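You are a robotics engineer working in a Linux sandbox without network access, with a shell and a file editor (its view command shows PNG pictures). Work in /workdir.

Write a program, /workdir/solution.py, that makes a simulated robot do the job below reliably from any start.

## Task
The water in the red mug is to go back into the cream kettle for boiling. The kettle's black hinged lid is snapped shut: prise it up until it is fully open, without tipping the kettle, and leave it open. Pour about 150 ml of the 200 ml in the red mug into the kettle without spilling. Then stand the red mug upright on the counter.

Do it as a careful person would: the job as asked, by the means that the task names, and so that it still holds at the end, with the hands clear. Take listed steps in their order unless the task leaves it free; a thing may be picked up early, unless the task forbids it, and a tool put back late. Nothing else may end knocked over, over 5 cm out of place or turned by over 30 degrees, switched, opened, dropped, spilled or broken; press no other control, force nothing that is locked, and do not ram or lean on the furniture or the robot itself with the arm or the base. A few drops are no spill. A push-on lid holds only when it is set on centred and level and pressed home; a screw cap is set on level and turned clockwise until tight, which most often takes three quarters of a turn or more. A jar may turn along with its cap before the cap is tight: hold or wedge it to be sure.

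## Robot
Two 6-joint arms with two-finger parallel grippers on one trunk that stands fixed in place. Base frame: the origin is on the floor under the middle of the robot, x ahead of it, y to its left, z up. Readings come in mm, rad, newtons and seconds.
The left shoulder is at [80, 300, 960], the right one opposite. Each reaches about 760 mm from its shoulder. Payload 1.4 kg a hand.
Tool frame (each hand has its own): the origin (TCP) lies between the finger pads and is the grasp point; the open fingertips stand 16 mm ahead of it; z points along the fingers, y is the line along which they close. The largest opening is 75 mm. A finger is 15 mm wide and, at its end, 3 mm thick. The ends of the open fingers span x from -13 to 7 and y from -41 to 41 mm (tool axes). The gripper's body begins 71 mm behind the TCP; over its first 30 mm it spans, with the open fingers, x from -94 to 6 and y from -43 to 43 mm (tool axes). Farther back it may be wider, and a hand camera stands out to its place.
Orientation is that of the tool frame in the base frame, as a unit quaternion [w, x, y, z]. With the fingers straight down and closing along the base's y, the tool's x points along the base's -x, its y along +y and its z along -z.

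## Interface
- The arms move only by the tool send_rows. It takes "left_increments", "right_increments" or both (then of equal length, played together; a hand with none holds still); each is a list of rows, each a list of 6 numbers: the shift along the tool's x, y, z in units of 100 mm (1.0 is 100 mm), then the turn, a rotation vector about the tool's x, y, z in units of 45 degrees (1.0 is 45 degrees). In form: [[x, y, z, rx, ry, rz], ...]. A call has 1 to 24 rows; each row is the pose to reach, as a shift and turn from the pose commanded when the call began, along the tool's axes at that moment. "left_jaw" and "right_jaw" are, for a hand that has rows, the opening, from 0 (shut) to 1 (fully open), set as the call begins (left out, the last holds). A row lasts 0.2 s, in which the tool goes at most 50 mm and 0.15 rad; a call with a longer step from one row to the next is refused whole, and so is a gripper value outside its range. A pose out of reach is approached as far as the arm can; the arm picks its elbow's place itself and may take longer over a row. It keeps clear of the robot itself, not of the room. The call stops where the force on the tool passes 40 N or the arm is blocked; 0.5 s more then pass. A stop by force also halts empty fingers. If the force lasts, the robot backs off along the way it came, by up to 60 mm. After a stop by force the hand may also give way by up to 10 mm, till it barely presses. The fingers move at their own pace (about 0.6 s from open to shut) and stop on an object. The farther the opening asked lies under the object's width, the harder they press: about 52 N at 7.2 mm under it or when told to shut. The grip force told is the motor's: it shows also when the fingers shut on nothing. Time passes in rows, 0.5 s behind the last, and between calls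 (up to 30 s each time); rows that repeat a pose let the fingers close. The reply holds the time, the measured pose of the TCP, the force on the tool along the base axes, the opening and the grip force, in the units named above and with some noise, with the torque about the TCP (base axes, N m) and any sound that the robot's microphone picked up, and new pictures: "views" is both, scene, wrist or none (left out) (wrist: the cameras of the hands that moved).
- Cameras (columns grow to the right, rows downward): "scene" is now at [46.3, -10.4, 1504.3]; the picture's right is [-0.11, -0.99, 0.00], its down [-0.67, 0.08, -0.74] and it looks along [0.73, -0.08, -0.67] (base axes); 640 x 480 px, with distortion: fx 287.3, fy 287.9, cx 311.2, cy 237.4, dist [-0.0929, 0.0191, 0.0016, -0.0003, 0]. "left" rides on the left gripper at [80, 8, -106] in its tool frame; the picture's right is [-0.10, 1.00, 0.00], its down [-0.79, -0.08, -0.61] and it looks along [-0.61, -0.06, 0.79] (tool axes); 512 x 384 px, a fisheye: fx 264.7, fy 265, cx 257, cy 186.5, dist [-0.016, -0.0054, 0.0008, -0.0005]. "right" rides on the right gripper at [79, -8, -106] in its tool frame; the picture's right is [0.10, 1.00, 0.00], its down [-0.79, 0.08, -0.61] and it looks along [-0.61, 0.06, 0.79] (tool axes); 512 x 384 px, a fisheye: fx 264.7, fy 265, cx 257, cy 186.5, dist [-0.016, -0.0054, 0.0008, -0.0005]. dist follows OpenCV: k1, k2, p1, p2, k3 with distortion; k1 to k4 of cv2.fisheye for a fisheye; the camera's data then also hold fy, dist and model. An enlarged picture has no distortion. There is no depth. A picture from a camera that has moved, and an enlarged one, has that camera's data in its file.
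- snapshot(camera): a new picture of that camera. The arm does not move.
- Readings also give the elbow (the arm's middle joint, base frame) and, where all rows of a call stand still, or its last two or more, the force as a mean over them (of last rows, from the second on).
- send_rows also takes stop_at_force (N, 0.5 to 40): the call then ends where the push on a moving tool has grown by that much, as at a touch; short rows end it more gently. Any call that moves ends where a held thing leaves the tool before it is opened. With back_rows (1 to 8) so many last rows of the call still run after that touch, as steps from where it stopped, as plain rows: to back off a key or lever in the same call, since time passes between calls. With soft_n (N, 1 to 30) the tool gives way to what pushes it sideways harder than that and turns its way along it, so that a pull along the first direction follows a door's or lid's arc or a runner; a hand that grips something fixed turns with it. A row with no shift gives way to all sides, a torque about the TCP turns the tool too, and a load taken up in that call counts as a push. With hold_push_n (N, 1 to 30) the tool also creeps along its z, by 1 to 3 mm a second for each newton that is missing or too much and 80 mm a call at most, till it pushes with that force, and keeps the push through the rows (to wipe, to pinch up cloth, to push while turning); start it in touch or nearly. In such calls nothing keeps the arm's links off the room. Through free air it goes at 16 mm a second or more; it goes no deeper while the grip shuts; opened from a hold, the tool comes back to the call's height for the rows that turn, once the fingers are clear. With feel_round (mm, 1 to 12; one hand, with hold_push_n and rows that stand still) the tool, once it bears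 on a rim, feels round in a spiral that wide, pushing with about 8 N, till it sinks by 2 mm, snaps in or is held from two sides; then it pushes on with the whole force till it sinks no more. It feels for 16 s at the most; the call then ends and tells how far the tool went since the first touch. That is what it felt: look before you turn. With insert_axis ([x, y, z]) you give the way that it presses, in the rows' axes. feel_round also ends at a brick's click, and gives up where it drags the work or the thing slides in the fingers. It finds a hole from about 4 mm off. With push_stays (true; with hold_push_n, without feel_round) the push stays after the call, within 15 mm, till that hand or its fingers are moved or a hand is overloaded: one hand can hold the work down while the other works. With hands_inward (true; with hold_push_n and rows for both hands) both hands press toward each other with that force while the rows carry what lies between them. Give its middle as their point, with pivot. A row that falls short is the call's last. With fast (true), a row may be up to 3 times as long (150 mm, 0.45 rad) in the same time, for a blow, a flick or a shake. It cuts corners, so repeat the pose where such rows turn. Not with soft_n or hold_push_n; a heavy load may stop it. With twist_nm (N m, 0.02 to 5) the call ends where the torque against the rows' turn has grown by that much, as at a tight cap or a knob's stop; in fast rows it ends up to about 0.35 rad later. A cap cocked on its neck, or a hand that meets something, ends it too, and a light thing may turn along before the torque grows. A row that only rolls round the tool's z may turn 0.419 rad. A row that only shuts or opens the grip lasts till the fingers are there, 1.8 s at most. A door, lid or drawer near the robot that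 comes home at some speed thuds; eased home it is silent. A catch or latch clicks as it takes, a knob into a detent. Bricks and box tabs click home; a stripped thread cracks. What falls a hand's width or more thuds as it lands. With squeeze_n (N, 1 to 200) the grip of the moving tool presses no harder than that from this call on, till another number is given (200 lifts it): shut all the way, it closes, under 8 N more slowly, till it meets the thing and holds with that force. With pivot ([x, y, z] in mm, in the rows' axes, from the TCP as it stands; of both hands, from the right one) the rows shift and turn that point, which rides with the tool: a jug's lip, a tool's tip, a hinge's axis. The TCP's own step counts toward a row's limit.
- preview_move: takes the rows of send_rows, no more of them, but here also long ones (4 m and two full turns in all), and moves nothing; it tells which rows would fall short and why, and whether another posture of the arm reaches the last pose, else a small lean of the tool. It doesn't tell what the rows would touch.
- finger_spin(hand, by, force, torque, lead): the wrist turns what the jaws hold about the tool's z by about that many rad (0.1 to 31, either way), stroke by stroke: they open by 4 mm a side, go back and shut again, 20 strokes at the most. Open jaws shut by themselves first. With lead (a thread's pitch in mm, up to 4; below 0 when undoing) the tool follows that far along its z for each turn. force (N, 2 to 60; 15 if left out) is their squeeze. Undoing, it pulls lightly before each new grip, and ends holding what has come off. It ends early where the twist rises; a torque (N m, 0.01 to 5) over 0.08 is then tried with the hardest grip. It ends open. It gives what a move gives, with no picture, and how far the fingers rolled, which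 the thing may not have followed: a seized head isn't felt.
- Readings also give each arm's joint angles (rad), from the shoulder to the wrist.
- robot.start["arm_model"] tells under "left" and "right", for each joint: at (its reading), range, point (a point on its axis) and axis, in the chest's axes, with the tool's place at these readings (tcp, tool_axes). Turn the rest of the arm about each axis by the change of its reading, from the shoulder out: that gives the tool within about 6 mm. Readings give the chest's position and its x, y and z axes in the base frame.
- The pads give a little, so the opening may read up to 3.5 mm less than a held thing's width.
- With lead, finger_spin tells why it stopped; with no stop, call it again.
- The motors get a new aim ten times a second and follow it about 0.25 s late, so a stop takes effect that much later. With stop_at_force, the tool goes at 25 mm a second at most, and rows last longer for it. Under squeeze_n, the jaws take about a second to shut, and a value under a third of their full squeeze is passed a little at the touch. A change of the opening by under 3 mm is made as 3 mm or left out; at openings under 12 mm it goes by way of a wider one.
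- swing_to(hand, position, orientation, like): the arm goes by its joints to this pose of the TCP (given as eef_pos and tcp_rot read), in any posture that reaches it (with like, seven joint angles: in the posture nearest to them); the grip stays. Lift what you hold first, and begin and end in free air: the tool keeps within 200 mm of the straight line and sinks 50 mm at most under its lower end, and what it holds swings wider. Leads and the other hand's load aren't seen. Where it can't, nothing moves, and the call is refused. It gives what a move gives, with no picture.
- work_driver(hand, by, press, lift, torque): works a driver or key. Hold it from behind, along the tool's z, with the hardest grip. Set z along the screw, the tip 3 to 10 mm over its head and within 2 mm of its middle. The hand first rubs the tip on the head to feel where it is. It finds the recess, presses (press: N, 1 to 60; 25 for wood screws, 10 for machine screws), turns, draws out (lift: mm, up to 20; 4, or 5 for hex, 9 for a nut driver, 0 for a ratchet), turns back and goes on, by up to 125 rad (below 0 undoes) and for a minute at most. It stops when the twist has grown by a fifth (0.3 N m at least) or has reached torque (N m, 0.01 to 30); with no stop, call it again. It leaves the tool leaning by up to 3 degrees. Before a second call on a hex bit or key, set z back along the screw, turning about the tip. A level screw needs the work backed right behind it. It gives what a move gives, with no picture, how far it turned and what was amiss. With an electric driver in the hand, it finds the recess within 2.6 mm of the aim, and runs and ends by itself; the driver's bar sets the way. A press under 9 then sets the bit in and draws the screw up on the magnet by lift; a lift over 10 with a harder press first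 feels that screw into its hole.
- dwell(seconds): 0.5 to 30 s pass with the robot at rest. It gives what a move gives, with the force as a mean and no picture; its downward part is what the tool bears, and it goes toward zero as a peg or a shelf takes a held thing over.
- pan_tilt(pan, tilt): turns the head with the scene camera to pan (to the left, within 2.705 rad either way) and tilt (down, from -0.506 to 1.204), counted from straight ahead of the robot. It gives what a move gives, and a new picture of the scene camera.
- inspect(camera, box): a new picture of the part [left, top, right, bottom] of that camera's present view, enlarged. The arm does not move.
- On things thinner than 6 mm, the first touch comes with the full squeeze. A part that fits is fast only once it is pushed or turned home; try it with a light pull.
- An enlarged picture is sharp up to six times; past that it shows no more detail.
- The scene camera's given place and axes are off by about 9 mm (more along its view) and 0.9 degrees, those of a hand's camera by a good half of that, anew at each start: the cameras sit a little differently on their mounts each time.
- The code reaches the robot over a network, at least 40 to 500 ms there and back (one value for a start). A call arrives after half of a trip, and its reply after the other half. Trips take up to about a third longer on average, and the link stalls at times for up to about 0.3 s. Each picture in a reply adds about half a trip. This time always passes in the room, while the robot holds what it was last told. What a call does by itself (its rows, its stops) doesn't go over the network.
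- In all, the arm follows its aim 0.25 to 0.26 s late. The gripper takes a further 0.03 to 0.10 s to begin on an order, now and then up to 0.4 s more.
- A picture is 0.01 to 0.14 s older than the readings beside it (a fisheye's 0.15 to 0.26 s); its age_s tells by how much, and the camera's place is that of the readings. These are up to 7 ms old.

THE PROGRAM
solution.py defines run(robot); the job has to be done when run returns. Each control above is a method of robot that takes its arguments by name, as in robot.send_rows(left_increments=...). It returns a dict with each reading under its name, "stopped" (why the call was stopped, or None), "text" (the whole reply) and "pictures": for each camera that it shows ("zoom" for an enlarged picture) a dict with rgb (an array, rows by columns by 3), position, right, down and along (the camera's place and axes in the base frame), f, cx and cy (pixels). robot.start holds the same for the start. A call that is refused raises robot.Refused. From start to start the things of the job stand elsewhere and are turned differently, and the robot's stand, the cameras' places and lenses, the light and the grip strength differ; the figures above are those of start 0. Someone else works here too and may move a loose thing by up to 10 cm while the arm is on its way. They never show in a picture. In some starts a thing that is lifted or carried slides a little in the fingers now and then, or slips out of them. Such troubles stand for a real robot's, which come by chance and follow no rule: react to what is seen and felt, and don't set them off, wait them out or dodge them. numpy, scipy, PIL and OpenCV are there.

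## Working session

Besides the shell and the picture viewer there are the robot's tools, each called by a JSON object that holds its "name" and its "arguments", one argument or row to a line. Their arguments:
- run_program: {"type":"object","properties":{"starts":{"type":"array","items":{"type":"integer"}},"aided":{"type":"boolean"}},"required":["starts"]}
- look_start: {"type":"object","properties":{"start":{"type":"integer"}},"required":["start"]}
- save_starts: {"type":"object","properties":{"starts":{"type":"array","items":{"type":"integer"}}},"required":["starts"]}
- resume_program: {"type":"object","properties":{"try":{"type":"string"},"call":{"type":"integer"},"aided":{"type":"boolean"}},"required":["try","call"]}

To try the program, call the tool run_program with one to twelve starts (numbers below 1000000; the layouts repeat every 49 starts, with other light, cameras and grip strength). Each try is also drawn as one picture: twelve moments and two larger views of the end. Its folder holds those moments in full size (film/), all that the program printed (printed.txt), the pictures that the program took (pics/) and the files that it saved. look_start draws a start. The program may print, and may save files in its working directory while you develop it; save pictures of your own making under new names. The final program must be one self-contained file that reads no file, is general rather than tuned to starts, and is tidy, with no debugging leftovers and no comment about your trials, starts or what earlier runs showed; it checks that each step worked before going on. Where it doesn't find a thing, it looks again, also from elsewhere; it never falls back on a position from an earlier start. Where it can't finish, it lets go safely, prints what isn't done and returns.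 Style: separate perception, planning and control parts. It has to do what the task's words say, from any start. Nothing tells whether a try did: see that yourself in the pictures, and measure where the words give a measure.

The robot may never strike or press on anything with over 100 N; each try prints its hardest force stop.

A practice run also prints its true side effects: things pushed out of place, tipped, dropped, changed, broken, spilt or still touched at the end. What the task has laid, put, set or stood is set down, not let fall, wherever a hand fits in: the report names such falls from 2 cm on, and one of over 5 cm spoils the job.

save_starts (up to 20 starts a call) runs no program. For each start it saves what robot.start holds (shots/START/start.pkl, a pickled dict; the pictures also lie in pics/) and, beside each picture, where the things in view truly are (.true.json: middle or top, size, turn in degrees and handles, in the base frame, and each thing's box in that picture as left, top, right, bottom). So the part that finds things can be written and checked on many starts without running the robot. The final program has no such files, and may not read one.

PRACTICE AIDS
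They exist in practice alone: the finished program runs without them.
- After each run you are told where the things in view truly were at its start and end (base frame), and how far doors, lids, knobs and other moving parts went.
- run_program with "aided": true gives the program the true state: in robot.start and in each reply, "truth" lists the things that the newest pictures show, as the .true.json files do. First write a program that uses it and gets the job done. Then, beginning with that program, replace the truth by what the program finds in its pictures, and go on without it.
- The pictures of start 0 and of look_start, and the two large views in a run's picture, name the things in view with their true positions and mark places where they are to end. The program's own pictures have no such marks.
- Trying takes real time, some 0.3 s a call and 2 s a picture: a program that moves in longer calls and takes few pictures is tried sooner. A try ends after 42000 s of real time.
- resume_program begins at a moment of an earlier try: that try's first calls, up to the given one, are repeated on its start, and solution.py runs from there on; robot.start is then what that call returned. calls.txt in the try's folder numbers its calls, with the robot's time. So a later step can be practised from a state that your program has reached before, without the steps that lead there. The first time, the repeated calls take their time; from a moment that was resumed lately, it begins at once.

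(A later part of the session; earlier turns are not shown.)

```bash
cd /workdir; cat src/g_control.py
```

```text
# ======================================================================================
# Control
# ======================================================================================

class Arm:
    """One arm with its gripper and camera. Its poses are true ones, as far as they are known."""
    STIFFNESS = np.array([80.0, 80.0, 80.0, 10.0, 10.0, 10.0]) * 1000  # N mm / rad

    def __init__(self, robot, side):
        self.robot, self.side, self.posture = robot, side, Posture(side)
        self.mount = None
        self.load = (0.0, np.zeros(3))  # weight, and its middle in the tool frame
        self.trim = np.zeros(6)
        self.opening = FULL_OPENING  # what the jaws open to when they let go
        self.way_out = []  # poses in the tool frame that lead away from what the hand is at
        self.take_readings(robot.start)
        self.command = self.aim = self.q

    def take_readings(self, reply):
        w, x, y, z = reply[self.side + "_tcp_rot"]
        self.read = pose(reply[self.side + "_eef_pos"], Rotation.from_quat([x, y, z, w]).as_matrix())
        self.q = solve_joints(self.side, self.read)[0]
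        self.width = reply[self.side + "_width"]

    @property
    def tool(self):
        return self.posture.tool(self.q)

    @property
    def target(self):
        return self.posture.tool(self.aim)

    def lead(self, q):
        """How far the soft joints have to be commanded beyond the angles that they are to take."""
        weight, middle = self.load
        nudged = forward(self.side, q[:, None] + 1e-4 * np.r_[np.zeros((1, 6)), np.eye(6)])[0]
        heights = carry(nudged, middle)[..., 2]
        return self.trim + weight * (heights[:, 1:] - heights[:, :1]) / 1e-4 / self.STIFFNESS

    def send(self, aims, opening=None, **options):
        """Plays joint angles, one set a row."""
        aims = np.atleast_2d(aims)
        commands = np.clip(aims + self.lead(aims), COMMAND_LOW, COMMAND_HIGH)
        if opening is not None:
            options[self.side + "_jaw"] = opening / FULL_OPENING
        before = self.tool
        while True:
            tools = forward(self.side, np.r_[[self.command], commands])[0]
            shifts, turns = gap(tools[:-1], tools[1:])
            long = np.flatnonzero((shifts > 48) | (turns > 0.145))
            if not len(long):
                break
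            commands = np.insert(commands, long, (np.r_[[self.command], commands][long] + commands[long]) / 2, axis=0)
        for part in np.array_split(commands, (len(commands) + 23) // 24):
            steps = inverse(forward(self.side, self.command)[0]) @ forward(self.side, part)[0]
            rows = np.c_[place_of(steps) / 100, rotation_vector(steps) / (45 * DEG)]
            reply = self.robot.send_rows(**{self.side + "_increments": rows.tolist()}, **options)
            self.take_readings(reply)
            self.command = part[-1]
            if reply["stopped"]:
                self.command = self.aim = self.q
                self.trim = np.zeros(6)
                raise Trouble(f"the {self.side} arm was stopped: {reply['stopped']}")
        self.aim = aims[-1]
        way = sum(part / length for part, length in zip(gap(before, self.tool), (100, 0.5)))
        self.posture.loosen(3 * np.sqrt(way), 0.5 * DEG * np.sqrt(way))
        return reply

    def play(self, path, pace, **options):
        """Goes along a dense path of joint angles at `pace` mm a row, starting and ending softly."""
        path = np.r_[[self.aim], path]
        tools = forward(self.side, path)[0]
        shifts, turns = gap(tools[:-1], tools[1:])
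        run = np.r_[0, np.cumsum(np.maximum(shifts, 320 * turns) + 1e-6)]
        count = int(run[-1] / pace) + 2
        speeds = np.minimum(np.minimum(np.arange(count) + 1, count - np.arange(count)), 2)
        at = np.cumsum(speeds) / speeds.sum() * run[-1]
        return self.send(np.stack([np.interp(at, run, column) for column in path.T], -1), **options)

    def follow(self, tools, pace=20, **options):
        """Goes straight from pose to pose."""
        return self.play(self.posture.joints(straight_path(np.r_[[self.target], tools]))[0], pace, **options)

    def move(self, tool, pace=20, **options):
        return self.follow([tool], pace, **options)

    def travel(self, room, q, opening=FULL_OPENING):
        """Takes the empty hand round what is in the room to some joint angles."""
        self.trim, self.opening = np.zeros(6), opening
        self.play(route_empty(self.posture, room, self.aim, np.clip(q, COMMAND_LOW, COMMAND_HIGH), opening), 40, opening=opening)

    def settle(self, tool, within=1.5, tries=4):
        """Goes to a pose close by, and makes up for what the joints stay behind. Gives the distance left."""
        self.move(tool, 10)
        for _ in range(tries):
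            shift, turn = gap(self.tool, tool)
            if shift < within and turn < within * 0.5 * DEG:
                break
            self.trim = np.clip(self.trim + 0.8 * (self.aim - self.q), -TRIM_LIMIT, TRIM_LIMIT)
            self.send(self.aim)
        return gap(self.tool, tool)[0]

    def bear(self, weight, middle):
        """Takes up or gives away a load bit by bit."""
        for part in np.linspace(self.load[0], weight, 4)[1:]:
            self.load = (part, middle)
            self.send(self.aim)

    def relax(self):
        """Stops pushing on what the hand holds or touches."""
        self.trim = np.zeros(6)
        self.play([self.q], 10)

    def set_jaws(self, opening):
        self.opening = opening
        self.send([self.aim] * 6, opening)

    def grip(self, least, most):
        self.send([self.aim] * 6, 0)
        if not least < self.width < most:
            raise Trouble(f"the {self.side} hand shut to {self.width:.0f} mm")

    def withdraw(self):
        way, self.way_out = self.way_out, []
        if way:
            self.follow(self.target @ np.array(way), 15)

    def view(self):
        """A picture of the hand's camera, whose place on the hand is checked against the fingers in it."""
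        picture = self.send([self.aim] * 2, views="wrist")["pictures"][self.side]
        if self.mount is None or (self.mount.score < 0.9 and self.width > 40):
            mount = fit(View(picture, inverse(self.read)), Fingers(self.width), np.eye(4), spread_of(5, 0.01, 0.01),
                        (10, 6, 4, 2.5, 1.5, 1))
            if self.mount is None or mount.score > self.mount.score:
                self.mount = mount
        tool, width = self.tool, self.width

        def blocked(eye, points):
            return hidden(carry(inverse(tool), eye), carry(inverse(tool), points), lambda p: gripper_distance(p, width), 400, 3)

        return View(picture, tool @ inverse(self.mount.pose) @ inverse(self.read), blocked)

    def sight(self, view, model, expected, spread, least=0.45):
        """Finds a standing thing in the hand's view, and learns from it where the hand truly is.

        Gives the thing's pose, or None if it is not seen near the expected one.
        """
        middle = carry(expected, model.MIDDLE)
        spread = spread + self.posture.spread_at(self.q, middle)
        sighting = search(view, model, expected, spread, np.clip(3 * np.sqrt(np.diag(spread)[:3].max()), 12, 60))
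        if sighting.score < least:
            return None
        relative = inverse(self.tool) @ sighting.pose
        self.posture.learn(self.q, model, expected, spread, sighting)
        found = self.tool @ relative
        return upright(carry(found, model.MIDDLE) - model.MIDDLE, yaw_of(found))

    def holding(self, view, hold):
        """The tool's pose in the frame of the mug that it holds at about `hold`; None if the mug is not seen there."""
        sighting = search(view, Mug(), self.tool @ inverse(hold), spread_of(8, 0.12, 0.06), 24)
        return inverse(sighting.pose) @ self.tool if sighting.score > 0.5 else None


class Head:
    """The head's camera."""

    def __init__(self, robot, arms):
        self.robot, self.arms, self.wide = robot, arms, None

    def turn(self, pan, tilt=0.85):
        self.wide = View(self.robot.pan_tilt(pan=pan, tilt=tilt)["pictures"]["scene"])

    def blocked(self, eye, points):
        behind = np.zeros(len(points), bool)
        for arm in self.arms:
            (middles, radii), hand = arm_balls(arm.side, arm.q), hand_balls(arm.width)
            middles, radii = np.r_[middles, carry(arm.tool, hand[:, :3])], np.r_[radii, hand[:, 3]]
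            behind |= (segment_distance(middles, eye, points[:, None]) < radii + 12).any(1)
        return behind

    def zoom(self, point, half):
        reply = self.robot.inspect(camera="scene", box=self.wide.box_round(point, half))
        return View(reply["pictures"]["zoom"], blocked=self.blocked)

    def find_kettle(self):
        """The kettle's pose and the angle of its lid, or None."""
        for place in spot_kettle(self.wide):
            view = self.zoom(place + 160 * Z, 200)
            sighting, lid = max(((find_standing(view, Kettle(lid), place), lid) for lid in (0.0, Lid.FULLY_OPEN)),
                                key=lambda found: found[0].support())
            if sighting.score > 0.55:
                if lid > 0:
                    lid = lid_angle(view, sighting.pose, spread_of(5, 0.01, 0.03), lid - np.array([0, 12, 24, 40]) * DEG)
                return stand_on_counter(Kettle, sighting.pose), lid
        return None

    def find_mug(self):
        """The red mug's pose and the ml in it (None if the water does not show), or None."""
        for place in spot_mug(self.wide):
            view = self.zoom(place + 50 * Z, 90)
            sighting = find_standing(view, Mug(), place)
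            if sighting.score > 0.6:
                return stand_on_counter(Mug, sighting.pose), water_volume(view, sighting.pose)
        return None

    def sees_moved(self, model, at):
        """Whether a thing has left its pose, as far as the arms let the head see it."""
        view = self.zoom(carry(at, model.MIDDLE), 200)
        sighting = fit(view, model, at, spread_of(8, 1 * DEG, 0.05, 12))
        return sighting.points > 60 and sighting.score < 0.35

    def read_water(self, mug):
        """The ml in a mug that a hand holds at about this pose, or None."""
        line = carry(mug, Mug.MIDDLE) - self.wide.eye
        self.turn(float(bearing(line)), float(np.arctan2(-line[2], norm(line[:2]))))
        view = self.zoom(carry(mug, Mug.MIDDLE), 100)
        sighting = search(view, Mug(), mug, spread_of(25, 0.07, 0.1), 50)
        return water_volume(view, sighting.pose) if sighting.score > 0.5 else None
```

```bash
cd /workdir; cat src/h_job.py; cat dev/x_dbg.py dev/j1.py
```

```text
# ======================================================================================
# The job
# ======================================================================================

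STATED_FILL, PORTION, PORTION_TOLERANCE = 200.0, 150.0, 12.0  # ml
MUG_WEIGHT, WATER_WEIGHT = 3.0, 0.00981  # N, and N per ml
MOST_STEPS, MOST_TROUBLES = 20, 7


class Job:
    """Looks, picks the next step from what it sees, does it, and clears the hands; until all is done."""

    def __init__(self, robot):
        self.arms = {side: Arm(robot, side) for side in SIDE}
        self.postures = {side: arm.posture for side, arm in self.arms.items()}
        self.head = Head(robot, self.arms.values())
        self.room = Room()
        self.home, self.kettle_touched, self.mug_touched = None, False, False
        self.water = self.keep = None  # the ml in the mug, and the ml that are to stay in it
        self.poured = False
        self.hold = None  # the tool's pose in the mug's frame, while a hand holds the mug

    def run(self):
        self.unfold()
        troubles = 0
        for _ in range(MOST_STEPS):
            self.survey()
            step = self.next_step()
            if step is None:
                return
            try:
                step()
            except Trouble as trouble:
                troubles += 1
                print(f"Trouble: {trouble}.")
            self.clear_hands()
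            if troubles == MOST_TROUBLES:
                break
        raise Trouble("too many tries")

    def next_step(self):
        postures, room = self.postures, self.room
        if not self.poured or room.lid < Lid.FULLY_OPEN:
            if not workable(postures, room):
                return partial(self.slide_kettle, required(plan_kettle_turn(postures, room), "the kettle is out of reach"))
            if room.lid < Lid.FULLY_OPEN:
                return partial(self.open_lid, plan_prise(postures, room))
            pours = plan_pours(postures, room)
            eases = {side: ease_of_taking(postures[side], room, room.mug[None])[0] for side in pours}
            side = max(eases, key=eases.get)
            if eases[side] > ENOUGH + 2:
                return partial(self.pour_mug, self.arms[side])
            return partial(self.slide_mug, required(plan_mug_slide(postures, room, pours), "the mug is out of reach"))
        if not self.kettle_at_home():
            return partial(self.slide_kettle, required(plan_kettle_slide(postures, room, self.home), "the kettle's handle is out of reach"))
        return None

    def kettle_at_home(self):
        shift = norm(carry(self.room.kettle, 30 * X) - carry(self.home, 30 * X))
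        return shift < 28 and gap(self.room.kettle, self.home)[1] < 15 * DEG

    def undone(self):
        """What is still to do, in words."""
        parts = {"opening the lid": self.room.lid < Lid.FULLY_OPEN, "pouring": not self.poured,
                 "standing the mug on the counter": self.hold is not None or self.room.mug is None,
                 "putting the kettle back": self.home is not None and not self.kettle_at_home()}
        return ", ".join(name for name, open_ in parts.items() if open_) or "the last check"

    # Looking and getting there

    def unfold(self):
        """Parks both arms from where they start, in front of the counter."""
        for arm in self.arms.values():
            x, y, z = place_of(arm.tool)
            if z < COUNTER + 50:
                arm.move(pose((min(x - 30, 300), y, z + 20), arm.tool[:3, :3]), 40)
            arm.play(np.linspace(arm.aim, parked_joints(arm.side), 30)[1:], 42)

    def clear_hands(self):
        for arm in self.arms.values():
            if arm.way_out and arm.width < arm.opening - 3:
                arm.relax()
                arm.set_jaws(arm.opening)
            arm.withdraw()
            if norm(arm.aim - parked_joints(arm.side)) > 0.01:
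                arm.travel(self.room, parked_joints(arm.side), arm.opening)

    def survey(self):
        kettle = mug = None
        for pan, tilt in ((0.0, 0.85), (0.35, 0.75), (-0.35, 0.75), (0.0, 0.6)):
            self.head.turn(pan, tilt)
            kettle, mug = kettle or self.head.find_kettle(), mug or self.head.find_mug()
            if kettle and mug:
                break
        if mug is None:
            self.room = self.room._replace(mug=None)
        kettle, lid = required(kettle, "no upright kettle is in sight")
        mug, water = required(mug, "no upright red mug is in sight")
        if self.home is None:
            self.home = kettle
        elif not self.kettle_touched and gap(kettle, self.room.kettle)[0] > 20:  # Someone else has moved it.
            self.home = kettle @ inverse(self.room.kettle) @ self.home
        if self.water is None:
            self.water = water if water is not None and abs(water - STATED_FILL) < 35 else STATED_FILL
            self.keep = self.water - PORTION
        back = max(self.room.back, mug[0, 3] + 70) if self.mug_touched else mug[0, 3] + 70
        self.room, self.kettle_touched = Room(kettle, lid, mug, back), False

    def sight(self, arm, name, view=None, spread=2.0):
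        """Looks at the standing kettle or mug with a hand's camera, if need be again from farther back."""
        model, expected = Kettle(self.room.lid) if name == "kettle" else Mug(), getattr(self.room, name)
        found = arm.sight(view or arm.view(), model, expected, spread_of(spread, 0, 0.03, 0))
        if found is None and view is None:
            arm.move(backed_off(arm.target, 30, 10))
            arm.posture.loosen(8, 1.5 * DEG)
            found = arm.sight(arm.view(), model, expected, spread_of(6, 0, 0.05, 0))
        self.room = self.room._replace(**{name: required(found, f"the {name} is not where it was")})
        return found

    def approach(self, arm, name, tools, opening):
        """Brings a hand by some poses in a thing's frame to the last of them, and looks at the thing from each."""
        thing = getattr(self.room, name)
        arm.travel(self.room, arm.posture.joints(thing @ tools[0])[0])
        if self.head.sees_moved(Kettle(self.room.lid) if name == "kettle" else Mug(), thing):
            raise Trouble(f"the {name} has been moved")
        arm.posture.loosen(5, 1 * DEG)
        thing = self.sight(arm, name, spread=4.0)
        arm.set_jaws(opening)
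        for count, tool in enumerate(tools[1:], 1):
            arm.way_out = list(inverse(tool) @ np.array(tools[count - 1::-1]))
            for _ in range(3):
                arm.settle(thing @ tool)
                thing = self.sight(arm, name)
                if gap(arm.tool, thing @ tool)[0] < 6:
                    break
        if arm.settle(thing @ tools[-1]) > 5:
            raise Trouble(f"the {arm.side} hand does not get to the {name}")
        return thing

    def take(self, arm, name, hold, tools, opening, widths):
        """Takes a thing at a hold, coming by some poses in its frame. Gives its pose."""
        thing = self.approach(arm, name, tools, opening)
        arm.way_out = list(inverse(hold) @ np.array(tools[::-1]))
        arm.move(thing @ hold, 6)
        if arm.settle(thing @ hold, tries=2) > 6:
            raise Trouble(f"something keeps the {arm.side} hand from the {name}")
        arm.grip(*widths)
        return thing

    # The kettle

    def slide(self, arm, name, goal):
        """Slides what the hand holds over the counter."""
        thing = getattr(self.room, name)
        tools = np.array([between(thing, goal, share) for share in np.linspace(0, 1, 13)[1:]]) @ inverse(thing) @ arm.tool
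        arm.follow(tools, 12)
        arm.settle(tools[-1], 4, 2)
        self.room = self.room._replace(**{name: goal})

    def slide_kettle(self, plan):
        arm, hold = self.arms[plan.side], plan.hold
        self.take(arm, "kettle", hold, [backed_off(hold, 80, 0), backed_off(hold, 40, 0)], KETTLE_OPENING, (15, 30))
        self.kettle_touched = True
        self.slide(arm, "kettle", plan.goal)

    def open_lid(self, plan):
        """Puts the blade in at the spout, levers the lid out of its catch, and pushes it up until it falls back."""
        arm = self.arms[plan.side]
        kettle = self.approach(arm, "kettle", [plan.stand_off(), plan.entering(-40), plan.entering(-12)], 0)
        self.kettle_touched, arm.way_out = True, [pose(-80 * Z)]
        arm.follow(kettle @ np.array([plan.entering(length) for length in (5, 15, 25)]), 5)
        arm.follow(kettle @ np.array([plan.levering(slope * DEG) for slope in range(44, 7, -6)]), 8)
        arm.follow(kettle @ np.array([plan.lifting(lid * DEG) for lid in (8, 15)]), 5)
        if lid_angle(arm.view(), kettle, spread_of(8, 0.06, 0.08), np.arange(0, 31, 6) * DEG) < 10 * DEG:
            arm.follow(kettle @ np.array([plan.levering(slope * DEG) for slope in range(8, 51, 14)] + [plan.entering(-12)]), 8)
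            raise Trouble("the lid stays shut")
        self.room = self.room._replace(lid=Lid.FULLY_OPEN)
        arm.follow(kettle @ np.array([plan.lifting(lid * DEG) for lid in (30, 45, 60, 70, 78, 86)]), 10)
        arm.set_jaws(0)

    # The mug

    def slide_mug(self, plan):
        arm, hold = self.arms[plan.side], plan.hold
        self.take(arm, "mug", hold, [backed_off(hold, 50, 45), backed_off(hold, 0, 35)], RIM_OPENING, (1.5, 14))
        self.mug_touched = True
        self.slide(arm, "mug", plan.goal)

    def pour_mug(self, arm):
        """Takes the mug by its handle, pours until the water in it is seen to be low enough, and stands it back."""
        tools = [backed_off(HANDLE_HOLD), backed_off(HANDLE_HOLD, 45, 5), backed_off(HANDLE_HOLD, 10, 0)]
        self.take(arm, "mug", HANDLE_HOLD, tools, HANDLE_OPENING, (9, 18))
        place, posture = self.sight(arm, "mug", arm.view()), deepcopy(arm.posture)
        self.mug_touched, self.hold = True, inverse(place) @ arm.tool
        self.room = self.room._replace(mug=None)
        try:
            arm.bear(*self.load())
            arm.move(pose(70 * Z) @ arm.target, 10)
            arm.posture.loosen(8, 2 * DEG)
            self.check_hold(arm, arm.view())
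            tilt = tilt_leaving(self.keep)
            for _ in range(3):
                self.pour(arm, tilt)
                left = self.show_water(arm)
                if left is None or left < self.keep + PORTION_TOLERANCE:
                    self.poured = True
                    break
                self.water, tilt = left, tilt + tilt_leaving(self.keep) - tilt_leaving(left)
        finally:
            self.stand_mug(arm, place, posture)

    def load(self):
        return MUG_WEIGHT + WATER_WEIGHT * self.water, carry(inverse(self.hold), 45 * Z)

    def check_hold(self, arm, view):
        """Sees how the mug lies in the hand now."""
        hold = arm.holding(view, self.hold) if arm.width > 6 else None
        self.hold = required(hold, "the mug does not lie in the hand as it did")

    def carry_mug(self, arm, goal):
        start = arm.target @ inverse(self.hold)
        arm.follow(route_upright(arm.posture, self.room, self.hold, start, goal) @ self.hold, 22)

    def tilt_mug(self, arm, plan, start, end, pace):
        """Tilts the mug along the plan, in parts, since the arm rises as the water leaves."""
        parts = np.linspace(start, end, 2 + int(abs(end - start) / (5 * DEG)))[1:]
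        for tilts in np.array_split(parts, len(parts) if end > tilt_leaving(self.water) else 1):
            self.water = min(self.water, volume_at(tilts[-1]))
            arm.load = self.load()
            arm.follow(self.room.kettle @ np.array([plan.mug(tilt) for tilt in tilts]) @ self.hold, pace)

    def pour(self, arm, last):
        """Tilts the mug over the kettle up to a last tilt, and looks at both on the way."""
        plan = required(plan_pour(arm.posture, self.room, self.hold), "the mug cannot be poured as it lies in the hand")
        self.carry_mug(arm, self.room.kettle @ plan.mug(0.0))
        arm.posture.loosen(8, 2 * DEG)
        tilt = 0.0
        try:
            for stop in (0.0, 25 * DEG, 38 * DEG, 56 * DEG, last - 7 * DEG, last - 2 * DEG):
                start, tilt = tilt, stop
                self.tilt_mug(arm, plan, start, stop, 15 if stop < 40 * DEG else 6)
                view = arm.view()
                self.check_hold(arm, view)
                self.sight(arm, "kettle", view)
                if stop < 60 * DEG:
                    arm.settle(self.room.kettle @ plan.mug(stop) @ self.hold, 3)
            self.tilt_mug(arm, plan, tilt, last, 6)
            arm.settle(self.room.kettle @ plan.mug(last) @ self.hold)
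            arm.send([arm.aim] * 10)
        finally:
            self.tilt_mug(arm, plan, tilt, 0.0, 15)

    def show_water(self, arm):
        """The ml that the head sees in the held mug, or None."""
        mug = plan_showing(arm.posture, self.room, self.hold, self.head.wide.eye)
        if mug is None:
            return None
        self.carry_mug(arm, mug)
        self.check_hold(arm, arm.view())
        arm.settle(mug @ self.hold, 4)
        return self.head.read_water(arm.tool @ inverse(self.hold))

    def stand_mug(self, arm, place, posture):
        """Stands the mug where it was taken, with the posture that the arm had there."""
        if arm.width > 6:
            arm.posture.state, arm.posture.spread = posture.state, posture.spread
            self.carry_mug(arm, pose(50 * Z) @ place)
            seen = arm.holding(arm.view(), self.hold)
            tool = place @ standing_hold(self.hold if seen is None else seen)
            arm.settle(pose(20 * Z) @ tool, 3)
            arm.move(tool, 4)
            arm.bear(0.0, arm.load[1])
            arm.move(pose(-4 * Z) @ tool, 4)
        arm.load, self.hold = (0.0, np.zeros(3)), None
        self.room = self.room._replace(mug=place)


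def required(found, trouble):
    if found is None:
        raise Trouble(trouble)
    return found


def run(robot):
    job = Job(robot)
    try:
        job.run()
        print(f"Done: the lid is open, about {PORTION:.0f} ml are in the kettle and the mug stands on the counter.")
    except (Trouble, robot.Refused) as trouble:
        print(f"Giving up: {trouble}. Not done: {job.undone()}.")


import pickle,builtins
np.set_printoptions(precision=1,suppress=True,linewidth=220)
_LOG=open('trace.txt','w'); LOG=[]; TRUTH={}; LAST={}
def trace(*a): builtins.print(*a,file=_LOG,flush=True)
def delta(a,b,pt=(0,0,0)): return np.r_[carry(a,np.array(pt,float))-carry(b,np.array(pt,float)),rotation_vector(a@inverse(b))/DEG]
def _take(rep):
    if 'clock' in rep and 'left_width' in rep: LAST.update(rep)
    for t in rep.get('truth',[])[::-1]:
        if t['name']=='mug' and t['centre'][0]>600 and t['yaw'] in (38,136) and t['tilt']==0 and t['centre'][0]%5==0: continue
        TRUTH[t['name']]=t
    extra=[l for l in rep.get('text','').split('\n') if not l.startswith(('left_','right_','clock','chest','head','left joints','right joints')) and 'picture' not in l]
    if extra and 'left_width' in rep: trace('   TEXT',rep.get('clock'),[e[:220] for e in extra])
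    return rep
class Spy:
    def __init__(s,r): s._r=r; s.start=_take(r.start); s.Refused=r.Refused
    def __getattr__(s,n):
        f=getattr(s._r,n); return lambda **k:_take(f(**k))
def trueK(): t=TRUTH['kettle']; return upright(np.r_[t['centre'][:2],900.]-28.5*heading(t['yaw']*DEG),t['yaw']*DEG)
def trueM(): a=TRUTH['mug']['yaw']*DEG; return upright(np.r_[TRUTH['mug']['centre'][:2],900.]-19*heading(a),a)
_search=search
def search(view,model,guess,spread,span):
    r=_search(view,model,guess,spread,span)
    trace('   look',type(model).__name__,round(r.score,2),'span',round(span),'off',delta(r.pose,guess,model.MIDDLE))
    LOG.append(dict(rgb=view.rgb,view={k:v for k,v in view.__dict__.items() if k not in('rgb','blocked')},model=type(model).__name__,lid=getattr(model,'lid',0),guess=guess,found=r.pose,score=r.score,truth=dict(TRUTH),clock=LAST.get('clock')))
    return r
_send=Arm.send; SENT=[]
def send(s,*a,**k):
    r=_send(s,*a,**k); SENT.append(dict(side=s.side,q=s.q,cmd=s.command,aim=s.aim,F=r[s.side+'_force'],M=r[s.side+'_moment'],load=s.load,raw=r[s.side+'_joint angles'],state=s.posture.state)); return r
Arm.send=send
def save(): pickle.dump(dict(looks=LOG,sent=SENT),open('log.pkl','wb'))
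def jmove(a,T,**k): a.play(np.linspace(a.aim,a.posture.joints(T)[0] if T.ndim==2 else T,30)[1:],42,**k)
def parkq(h): return np.array([SIDE[h]*0.9,-0.1,1.75,1.3,0,0])
def park(a):
    p=place_of(a.tool)
    if p[2]<950: a.move(pose([min(p[0]-30,300),p[1],p[2]+20],a.tool[:3,:3]),40)
    jmove(a,parkq(a.side))


import time as _time, traceback
def _truth():
    out=''
    if 'kettle' in TRUTH and 'kettle lid' in TRUTH: k=TRUTH['kettle']; out+=f" K{place_of(trueK())[:2].round()} y{k['yaw']} t{k['tilt']} lid {TRUTH['kettle lid']['now']}"
    if 'mug' in TRUTH: m=TRUTH['mug']; out+=f" M{m['centre']} y{m['yaw']} t{m['tilt']}"
    return out
def _wrap(cls,name,show=None):
    f=getattr(cls,name)
    def g(self,*a,**k):
        trace(f"{LAST.get('clock',0):.0f} > {name}",*[x for x in a if isinstance(x,(str,float))])
        try: r=f(self,*a,**k)
        except Exception as e: trace(f"{LAST.get('clock',0):.0f} ! {name} {e!r}",_truth()); raise
        trace(f"{LAST.get('clock',0):.0f} < {name}",show(self,r,*a) if show else '',_truth()); return r
    setattr(cls,name,g)
_p=lambda T: f'{place_of(T)[:2].round()} {yaw_of(T)/DEG:.0f}'
_wrap(Job,'survey',lambda s,r: f'K{_p(s.room.kettle)} lid {s.room.lid/DEG:.0f} M{_p(s.room.mug)} water {s.water:.0f}')
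for _n in ('slide_kettle','slide_mug'): _wrap(Job,_n,lambda s,r,p: f'{p.side} goal {_p(p.goal)} pitch {np.arcsin(-p.hold[2,2])/DEG:.0f} left {delta(s.arms[p.side].tool,s.arms[p.side].target)}')
_wrap(Job,'open_lid',lambda s,r,p: f'{p.side} {p.skew/DEG:.0f} {p.face}')
_wrap(Job,'take',lambda s,r,a,*x: f'{a.side} width {a.width}')
_wrap(Job,'pour_mug'); _wrap(Job,'stand_mug',lambda s,r,a,*x: f'left {delta(a.tool,a.target)}'); _wrap(Job,'show_water',lambda s,r,a: r)
_ch=Job.check_hold
def check_hold(s,a,v):
    _ch(s,a,v); trace('   hold',delta(s.hold,HANDLE_HOLD),'w',a.width,'tilt',round(tilt_of(a.tool@inverse(s.hold))/DEG,1),'lag',delta(a.tool,a.target),'true',TRUTH.get('mug',{}).get('tilt'))
Job.check_hold=check_hold
_tm=Job.tilt_mug
def tilt_mug(s,a,plan,t0,t1,pace):
    m=a.tool@inverse(s.hold); trace(f'   tilt {t0/DEG:.1f}->{t1/DEG:.1f} from est {tilt_of(m)/DEG:.1f} true',TRUTH.get('mug',{}).get('tilt'),'off',delta(m,s.room.kettle@plan.mug(t0))[:3],*([a.side,np.array(plan)/[DEG,DEG,1]] if t1==0==t0 else [])); _tm(s,a,plan,t0,t1,pace)
Job.tilt_mug=tilt_mug
def _keep(tag,view,**k): LOG.append(dict(tag=tag,rgb=view.rgb,view={k:v for k,v in view.__dict__.items() if k not in('rgb','blocked')},truth=dict(TRUTH),clock=LAST.get('clock'),**k))
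def lid_angle(view,kettle,spread,angles):
    f=[fit(view,Kettle(a),kettle,spread) for a in angles]; sup=np.array([x.support() for x in f]); i=sup.argmax()
    trace('   lid_angle',angles[i]/DEG,sup.round(),round(f[i].score,2),_truth()); _keep('lid',view,guess=kettle,found=f[i].pose,model='Kettle',lid=angles[i],score=f[i].score); return angles[i]
_fs=find_standing
def find_standing(view,model,place):
    r=_fs(view,model,place); trace('   standing',type(model).__name__,round(getattr(model,'lid',0),1),round(r.score,2),round(r.support())); _keep('standing',view,guess=upright(place,0.),found=r.pose,model=type(model).__name__,lid=getattr(model,'lid',0),score=r.score); return r
_run=run
def run(robot):
    t=_time.time()
    try: _run(Spy(robot))
    except Exception: trace(traceback.format_exc()); raise
    finally: trace('real',round(_time.time()-t),'calls',len(SENT)); save()
```

```bash
cd /workdir; cat src/a_geometry.py src/b_models.py
```

```text
"""Open the kettle's lid, pour 150 ml from the red mug into it and stand the mug on the counter.

Lengths are in mm and angles in rad. A pose is a 4 x 4 matrix in the robot's base frame.
The parts of the file are: geometry, models, perception, planning, control and the job.
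"""
from copy import deepcopy
from functools import partial
from typing import NamedTuple

import cv2
import numpy as np
from scipy.spatial.transform import Rotation


class Trouble(Exception):
    """A step did not work."""


# ======================================================================================
# Geometry
# ======================================================================================

X, Y, Z = np.eye(3)
DEG = np.pi / 180


def norm(v):
    return np.linalg.norm(v, axis=-1)


def unit(v):
    v = np.asarray(v, float)
    return v / (norm(v)[..., None] + 1e-12)


def wrap(angle):
    return (angle + np.pi) % (2 * np.pi) - np.pi


def heading(angle):
    """The level unit vector at an angle from the x axis."""
    angle = np.asarray(angle, float)
    return np.stack([np.cos(angle), np.sin(angle), np.zeros_like(angle)], -1)


def bearing(v):
    return np.arctan2(v[..., 1], v[..., 0])


def rotation(vector):
    vector = np.array(vector, float)
    return Rotation.from_rotvec(vector.reshape(-1, 3)).as_matrix().reshape(vector.shape + (3,))


def rotation_vector(matrix):
    matrix = np.array(matrix[..., :3, :3], float)
    return Rotation.from_matrix(matrix.reshape(-1, 3, 3)).as_rotvec().reshape(matrix.shape[:-1])


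def pose(place=(0, 0, 0), axes=np.eye(3)):
    place, axes = np.asarray(place, float), np.asarray(axes, float)
    out = np.zeros(np.broadcast_shapes(place.shape[:-1], axes.shape[:-2]) + (4, 4))
    out[..., :3, :3], out[..., :3, 3], out[..., 3, 3] = axes, place, 1
    return out


def upright(place, yaw):
    return pose(place, rotation(np.multiply.outer(yaw, Z)))


def tool_pose(place, along, across):
    """The pose of a tool whose fingers point `along` and close `across`."""
    z = unit(along)
    x = unit(np.cross(across, z))
    return pose(place, np.stack([x, np.cross(z, x), np.broadcast_to(z, x.shape)], -1))


def turn_about(point, vector):
    axes = rotation(vector)
    return pose(point - (axes @ np.asarray(point, float)[..., None])[..., 0], axes)


def inverse(t):
    axes = np.swapaxes(t[..., :3, :3], -1, -2)
    return pose(-(axes @ t[..., :3, 3:])[..., 0], axes)


def carry(t, points):
    """Points given in the frame t, in the frame that t is given in."""
    points = np.asarray(points, float)
    if points.ndim == 1:
        return t[..., :3, :3] @ points + t[..., :3, 3]
    if t.ndim == 2:
        return points @ t[:3, :3].T + t[:3, 3]
    return points @ np.swapaxes(t[..., :3, :3], -1, -2) + t[..., None, :3, 3]


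def place_of(t):
    return t[..., :3, 3]


def yaw_of(t):
    return bearing(t[..., :3, 0])


def tilt_of(t):
    return np.arccos(np.clip(t[..., 2, 2], -1, 1))


def gap(a, b):
    """How far apart two poses are: distance and angle."""
    trace = (a[..., :3, :3] * b[..., :3, :3]).sum((-1, -2))
    return norm(place_of(a) - place_of(b)), np.arccos(np.clip((trace - 1) / 2, -1, 1))


def blend(a, b, shares):
    """Poses on the straight way from a to b."""
    shares = np.asarray(shares, float)[..., None]
    turn = rotation_vector(b[:3, :3] @ a[:3, :3].T)
    return pose(place_of(a) + shares * (place_of(b) - place_of(a)), rotation(shares * turn) @ a[:3, :3])


def straight_path(poses, step=10.0):
    """Poses close together on straight ways from each of some poses to the next, without the first."""
    shifts, turns = gap(poses[:-1], poses[1:])
    counts = (np.maximum(shifts, 250 * turns) / step).astype(int) + 1
    return np.concatenate([blend(a, b, np.arange(1, n + 1) / n) for a, b, n in zip(poses[:-1], poses[1:], counts)])


def resample(line, step):
    """Evenly spaced points on a polyline."""
    line = np.asarray(line, float)
    run = np.r_[0, np.cumsum(norm(np.diff(line, axis=0)))]
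    at = np.linspace(0, run[-1], max(2, int(round(run[-1] / step)) + 1))
    return np.stack([np.interp(at, run, line[:, k]) for k in range(line.shape[1])], -1)


def segment_distance(points, a, b):
    a, run = np.asarray(a, float), np.asarray(b, float) - a
    share = np.clip(((points - a) * run).sum(-1) / ((run * run).sum(-1) + 1e-9), 0, 1)
    return norm(points - a - share[..., None] * run)


def polyline_distance(points, line):
    return np.min([segment_distance(points, a, b) for a, b in zip(line[:-1], line[1:])], axis=0)


def corner_distance(*excess):
    """Signed distance to a solid, from how far a point lies outside each of its square faces."""
    excess = np.stack(np.broadcast_arrays(*excess), -1)
    return norm(np.maximum(excess, 0)) + np.minimum(excess.max(-1), 0)


def box_distance(points, low, high):
    low, high = np.asarray(low, float), np.asarray(high, float)
    excess = np.abs(points - (low + high) / 2) - (high - low) / 2
    return corner_distance(excess[..., 0], excess[..., 1], excess[..., 2])


def cone_distance(points, height, foot_radius, top_radius):
    z = points[..., 2]
    radius = foot_radius + (top_radius - foot_radius) * np.clip(z / height, 0, 1)
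    return corner_distance(norm(points[..., :2]) - radius, np.abs(z - height / 2) - height / 2)


# ======================================================================================
# Models: the arm, the gripper and the things of the job
# ======================================================================================

COUNTER = 900.0
SIDE = {"left": 1.0, "right": -1.0}
UPPER_ARM, FOREARM, FOREARM_SET, WRIST_LINK = 264.0, 245.0, 60.0, 74.0
TCP_FROM_WRIST = np.array([44.0, 0.0, 166.3])
# Joints, with the same signs for both arms: yaw, shoulder, elbow, wrist pitch, wrist side, roll.
JOINT_LOW = np.array([-2.5, -1.536, 0.035, -1.536, -1.536, -2.059])
JOINT_HIGH = np.array([2.5, 2.059, 3.054, 1.536, 1.536, 2.059])
FULL_OPENING = 75.0
COMMAND_LOW, COMMAND_HIGH = np.maximum(JOINT_LOW + 0.01, [-9, -9, 22 * DEG, -9, -9, -9]), JOINT_HIGH - 0.01
TRIM_LIMIT = np.array([2, 2, 2, 6, 6, 6]) * DEG


def arm_root(side):
    return np.array([60.0, 300.0 * SIDE[side], 960.0])


def forward(side, q):
    """The tool's pose and the places of shoulder, elbow, wrist pitch joint and wrist."""
    q = np.asarray(q, float)
    out, across = heading(q[..., 0]), heading(q[..., 0] + np.pi / 2)

    def pitched(angle):
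        return np.sin(angle)[..., None] * out + np.cos(angle)[..., None] * Z

    fore, link = q[..., 1] + q[..., 2], q[..., 1] + q[..., 2] + q[..., 3]
    shoulder = arm_root(side) + 20 * out
    elbow = shoulder + UPPER_ARM * pitched(q[..., 1])
    knuckle = elbow + FOREARM * pitched(fore) + FOREARM_SET * pitched(fore - np.pi / 2)
    wrist = knuckle + WRIST_LINK * pitched(link)
    x = pitched(link + np.pi / 2)
    z = np.cos(q[..., 4:5]) * pitched(link) + np.sin(q[..., 4:5]) * across
    y = np.cross(z, x)
    c, s = np.cos(q[..., 5:6]), np.sin(q[..., 5:6])
    axes = np.stack([c * x + s * y, c * y - s * x, z], -1)
    return pose(wrist + axes @ TCP_FROM_WRIST, axes), np.stack([shoulder, elbow, knuckle, wrist], -2)


def solve_joints(side, tool):
    """The joint angles for tool poses, and how much reach the arm has to spare there."""
    axes = tool[..., :3, :3]
    wrist = place_of(tool) - axes @ TCP_FROM_WRIST - arm_root(side)
    yaw = bearing(wrist)
    out, across, z = heading(yaw), heading(yaw + np.pi / 2), axes[..., 2]
    sideways = np.arcsin(np.clip((z * across).sum(-1), -1, 1))
    link = wrap(np.arctan2((z * out).sum(-1), z[..., 2]) - np.pi / 2) + np.pi / 2
    far = norm(wrist[..., :2]) - 20 - WRIST_LINK * np.sin(link)
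    high = wrist[..., 2] - WRIST_LINK * np.cos(link)
    fore, span = np.hypot(FOREARM, FOREARM_SET), np.hypot(far, high)
    bend = np.arccos(np.clip((span ** 2 - UPPER_ARM ** 2 - fore ** 2) / (2 * UPPER_ARM * fore), -1, 1))
    shoulder = np.arctan2(far, high) - np.arctan2(fore * np.sin(bend), UPPER_ARM + fore * np.cos(bend))
    elbow = bend + np.arctan2(FOREARM_SET, FOREARM)
    x = np.cos(link)[..., None] * out - np.sin(link)[..., None] * Z
    roll = np.arctan2((axes[..., 0] * np.cross(z, x)).sum(-1), (axes[..., 0] * x).sum(-1))
    q = np.stack([yaw, shoulder, elbow, link - shoulder - elbow, sideways, roll], -1)
    return q, UPPER_ARM + fore - span


def gripper_distance(points, opening):
    """Rough distance from points in the tool frame to the fingers and the gripper's body."""
    x, y, z = points[..., 0], np.abs(points[..., 1]) - opening / 2, points[..., 2]
    thickness = np.interp(z, [-63, -40, -10, 16], [30, 24, 9, 3])
    finger = corner_distance(np.maximum(x - 7, (z - 24 - x) * 0.72), np.maximum(-y, y - thickness),
                             np.maximum(z - 16, -75 - z))
    reach = max(45.0, opening / 2 + 31)
    body = box_distance(points, (-96, -reach, -100), (8, reach, -60))
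    return np.minimum(finger, body)


class Outline:
    """Collects the edges of a model as an eye sees them: points, and normals toward the bright side."""

    def __init__(self, eye):
        self.eye, self.parts = eye, []

    def add(self, points, normals, kind):
        self.parts.append((points, normals, np.full(len(points), kind)))

    def curve(self, points, toward, kind, radius=0.0):
        normals = unit(np.cross(np.gradient(points, axis=0), points - self.eye))
        normals *= np.sign((normals * toward).sum(-1))[:, None]
        self.add(points + radius * normals, normals, kind)

    def tube(self, line, radius, kind, wide=None):
        """Both flanks of a tube; with `wide`, of a strap that has that radius along y."""
        normals = unit(np.cross(np.gradient(line, axis=0), line - self.eye))
        radii = np.array([radius, wide or radius, radius])
        offset = normals * radii ** 2 / norm(normals * radii)[:, None]
        self.add(line + offset, normals, kind)
        self.add(line - offset, -normals, kind)

    def flanks(self, heights, radii, kind, sign=1):
        """The two sides of a cone round the z axis."""
        slope = (radii[-1] - radii[0]) / (heights[-1] - heights[0])
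        at_eye = radii[0] + slope * (self.eye[2] - heights[0])
        if abs(at_eye) < 0.98 * norm(self.eye[:2]):
            spread = np.arccos(at_eye / norm(self.eye[:2]))
            for out in heading(bearing(self.eye) + np.array([spread, -spread])):
                points = np.outer(radii, out) + np.outer(heights, Z)
                self.add(points, sign * np.tile(unit(out - slope * Z), (len(points), 1)), kind)

    def spheroid(self, middle, radius, half_height, count, kind):
        radii = np.array([radius, radius, half_height])
        eye = (self.eye - middle) / radii
        axis, share = unit(eye), 1 / norm(eye)
        first = unit(np.cross(axis, Z + 1e-3 * X))
        around = heading(np.linspace(0, 2 * np.pi, count, endpoint=False))
        on_ball = share * axis + np.sqrt(1 - share ** 2) * (around[:, :1] * first + around[:, 1:2] * np.cross(axis, first))
        self.add(middle + on_ball * radii, unit(on_ball / radii), kind)

    def hull(self, cloud, kind):
        """The silhouette of a convex solid that is given by points on its surface."""
        middle = cloud.mean(0)
        local = (cloud - self.eye) @ tool_pose(middle, middle - self.eye, np.cross(middle - self.eye, Z + 0.01))[:3, :3]
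        corners = cloud[cv2.convexHull(np.float32(1000 * local[:, :2] / local[:, 2:]), returnPoints=False)[:, 0]]
        points = resample(np.r_[corners, corners[:1]], 6)
        self.curve(points, points - middle, kind)

    def keep(self, test):
        """Keeps of the part added last the points that pass a test."""
        chosen = test(self.parts[-1][0])
        self.parts[-1] = tuple(column[chosen] for column in self.parts[-1])

    def ring(self, radius, height, angles, kind, toward, tube=0.0):
        out = heading(angles)
        self.curve(radius * out + height * Z, toward[0] * out + toward[1] * Z, kind, tube)

    def arc_facing_eye(self, half, count, turned=0.0):
        return bearing(self.eye) + turned + np.linspace(-half, half, count)

    def result(self):
        return [np.concatenate(column) for column in zip(*self.parts)]


def hidden(eye, points, distance, depth, skin):
    """Which points a solid hides, within `depth` in front of them."""
    steps = np.arange(3.0, depth, 4.0)
    rays = points[:, None] + unit(eye - points)[:, None] * steps[:, None]
    return distance(rays).min(-1) < skin


def strip_y(line, step):
    """A polyline of (x, z) in a thing's plane of symmetry, as evenly spaced points."""
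    return np.insert(resample(line, step), 1, 0, axis=1)
```

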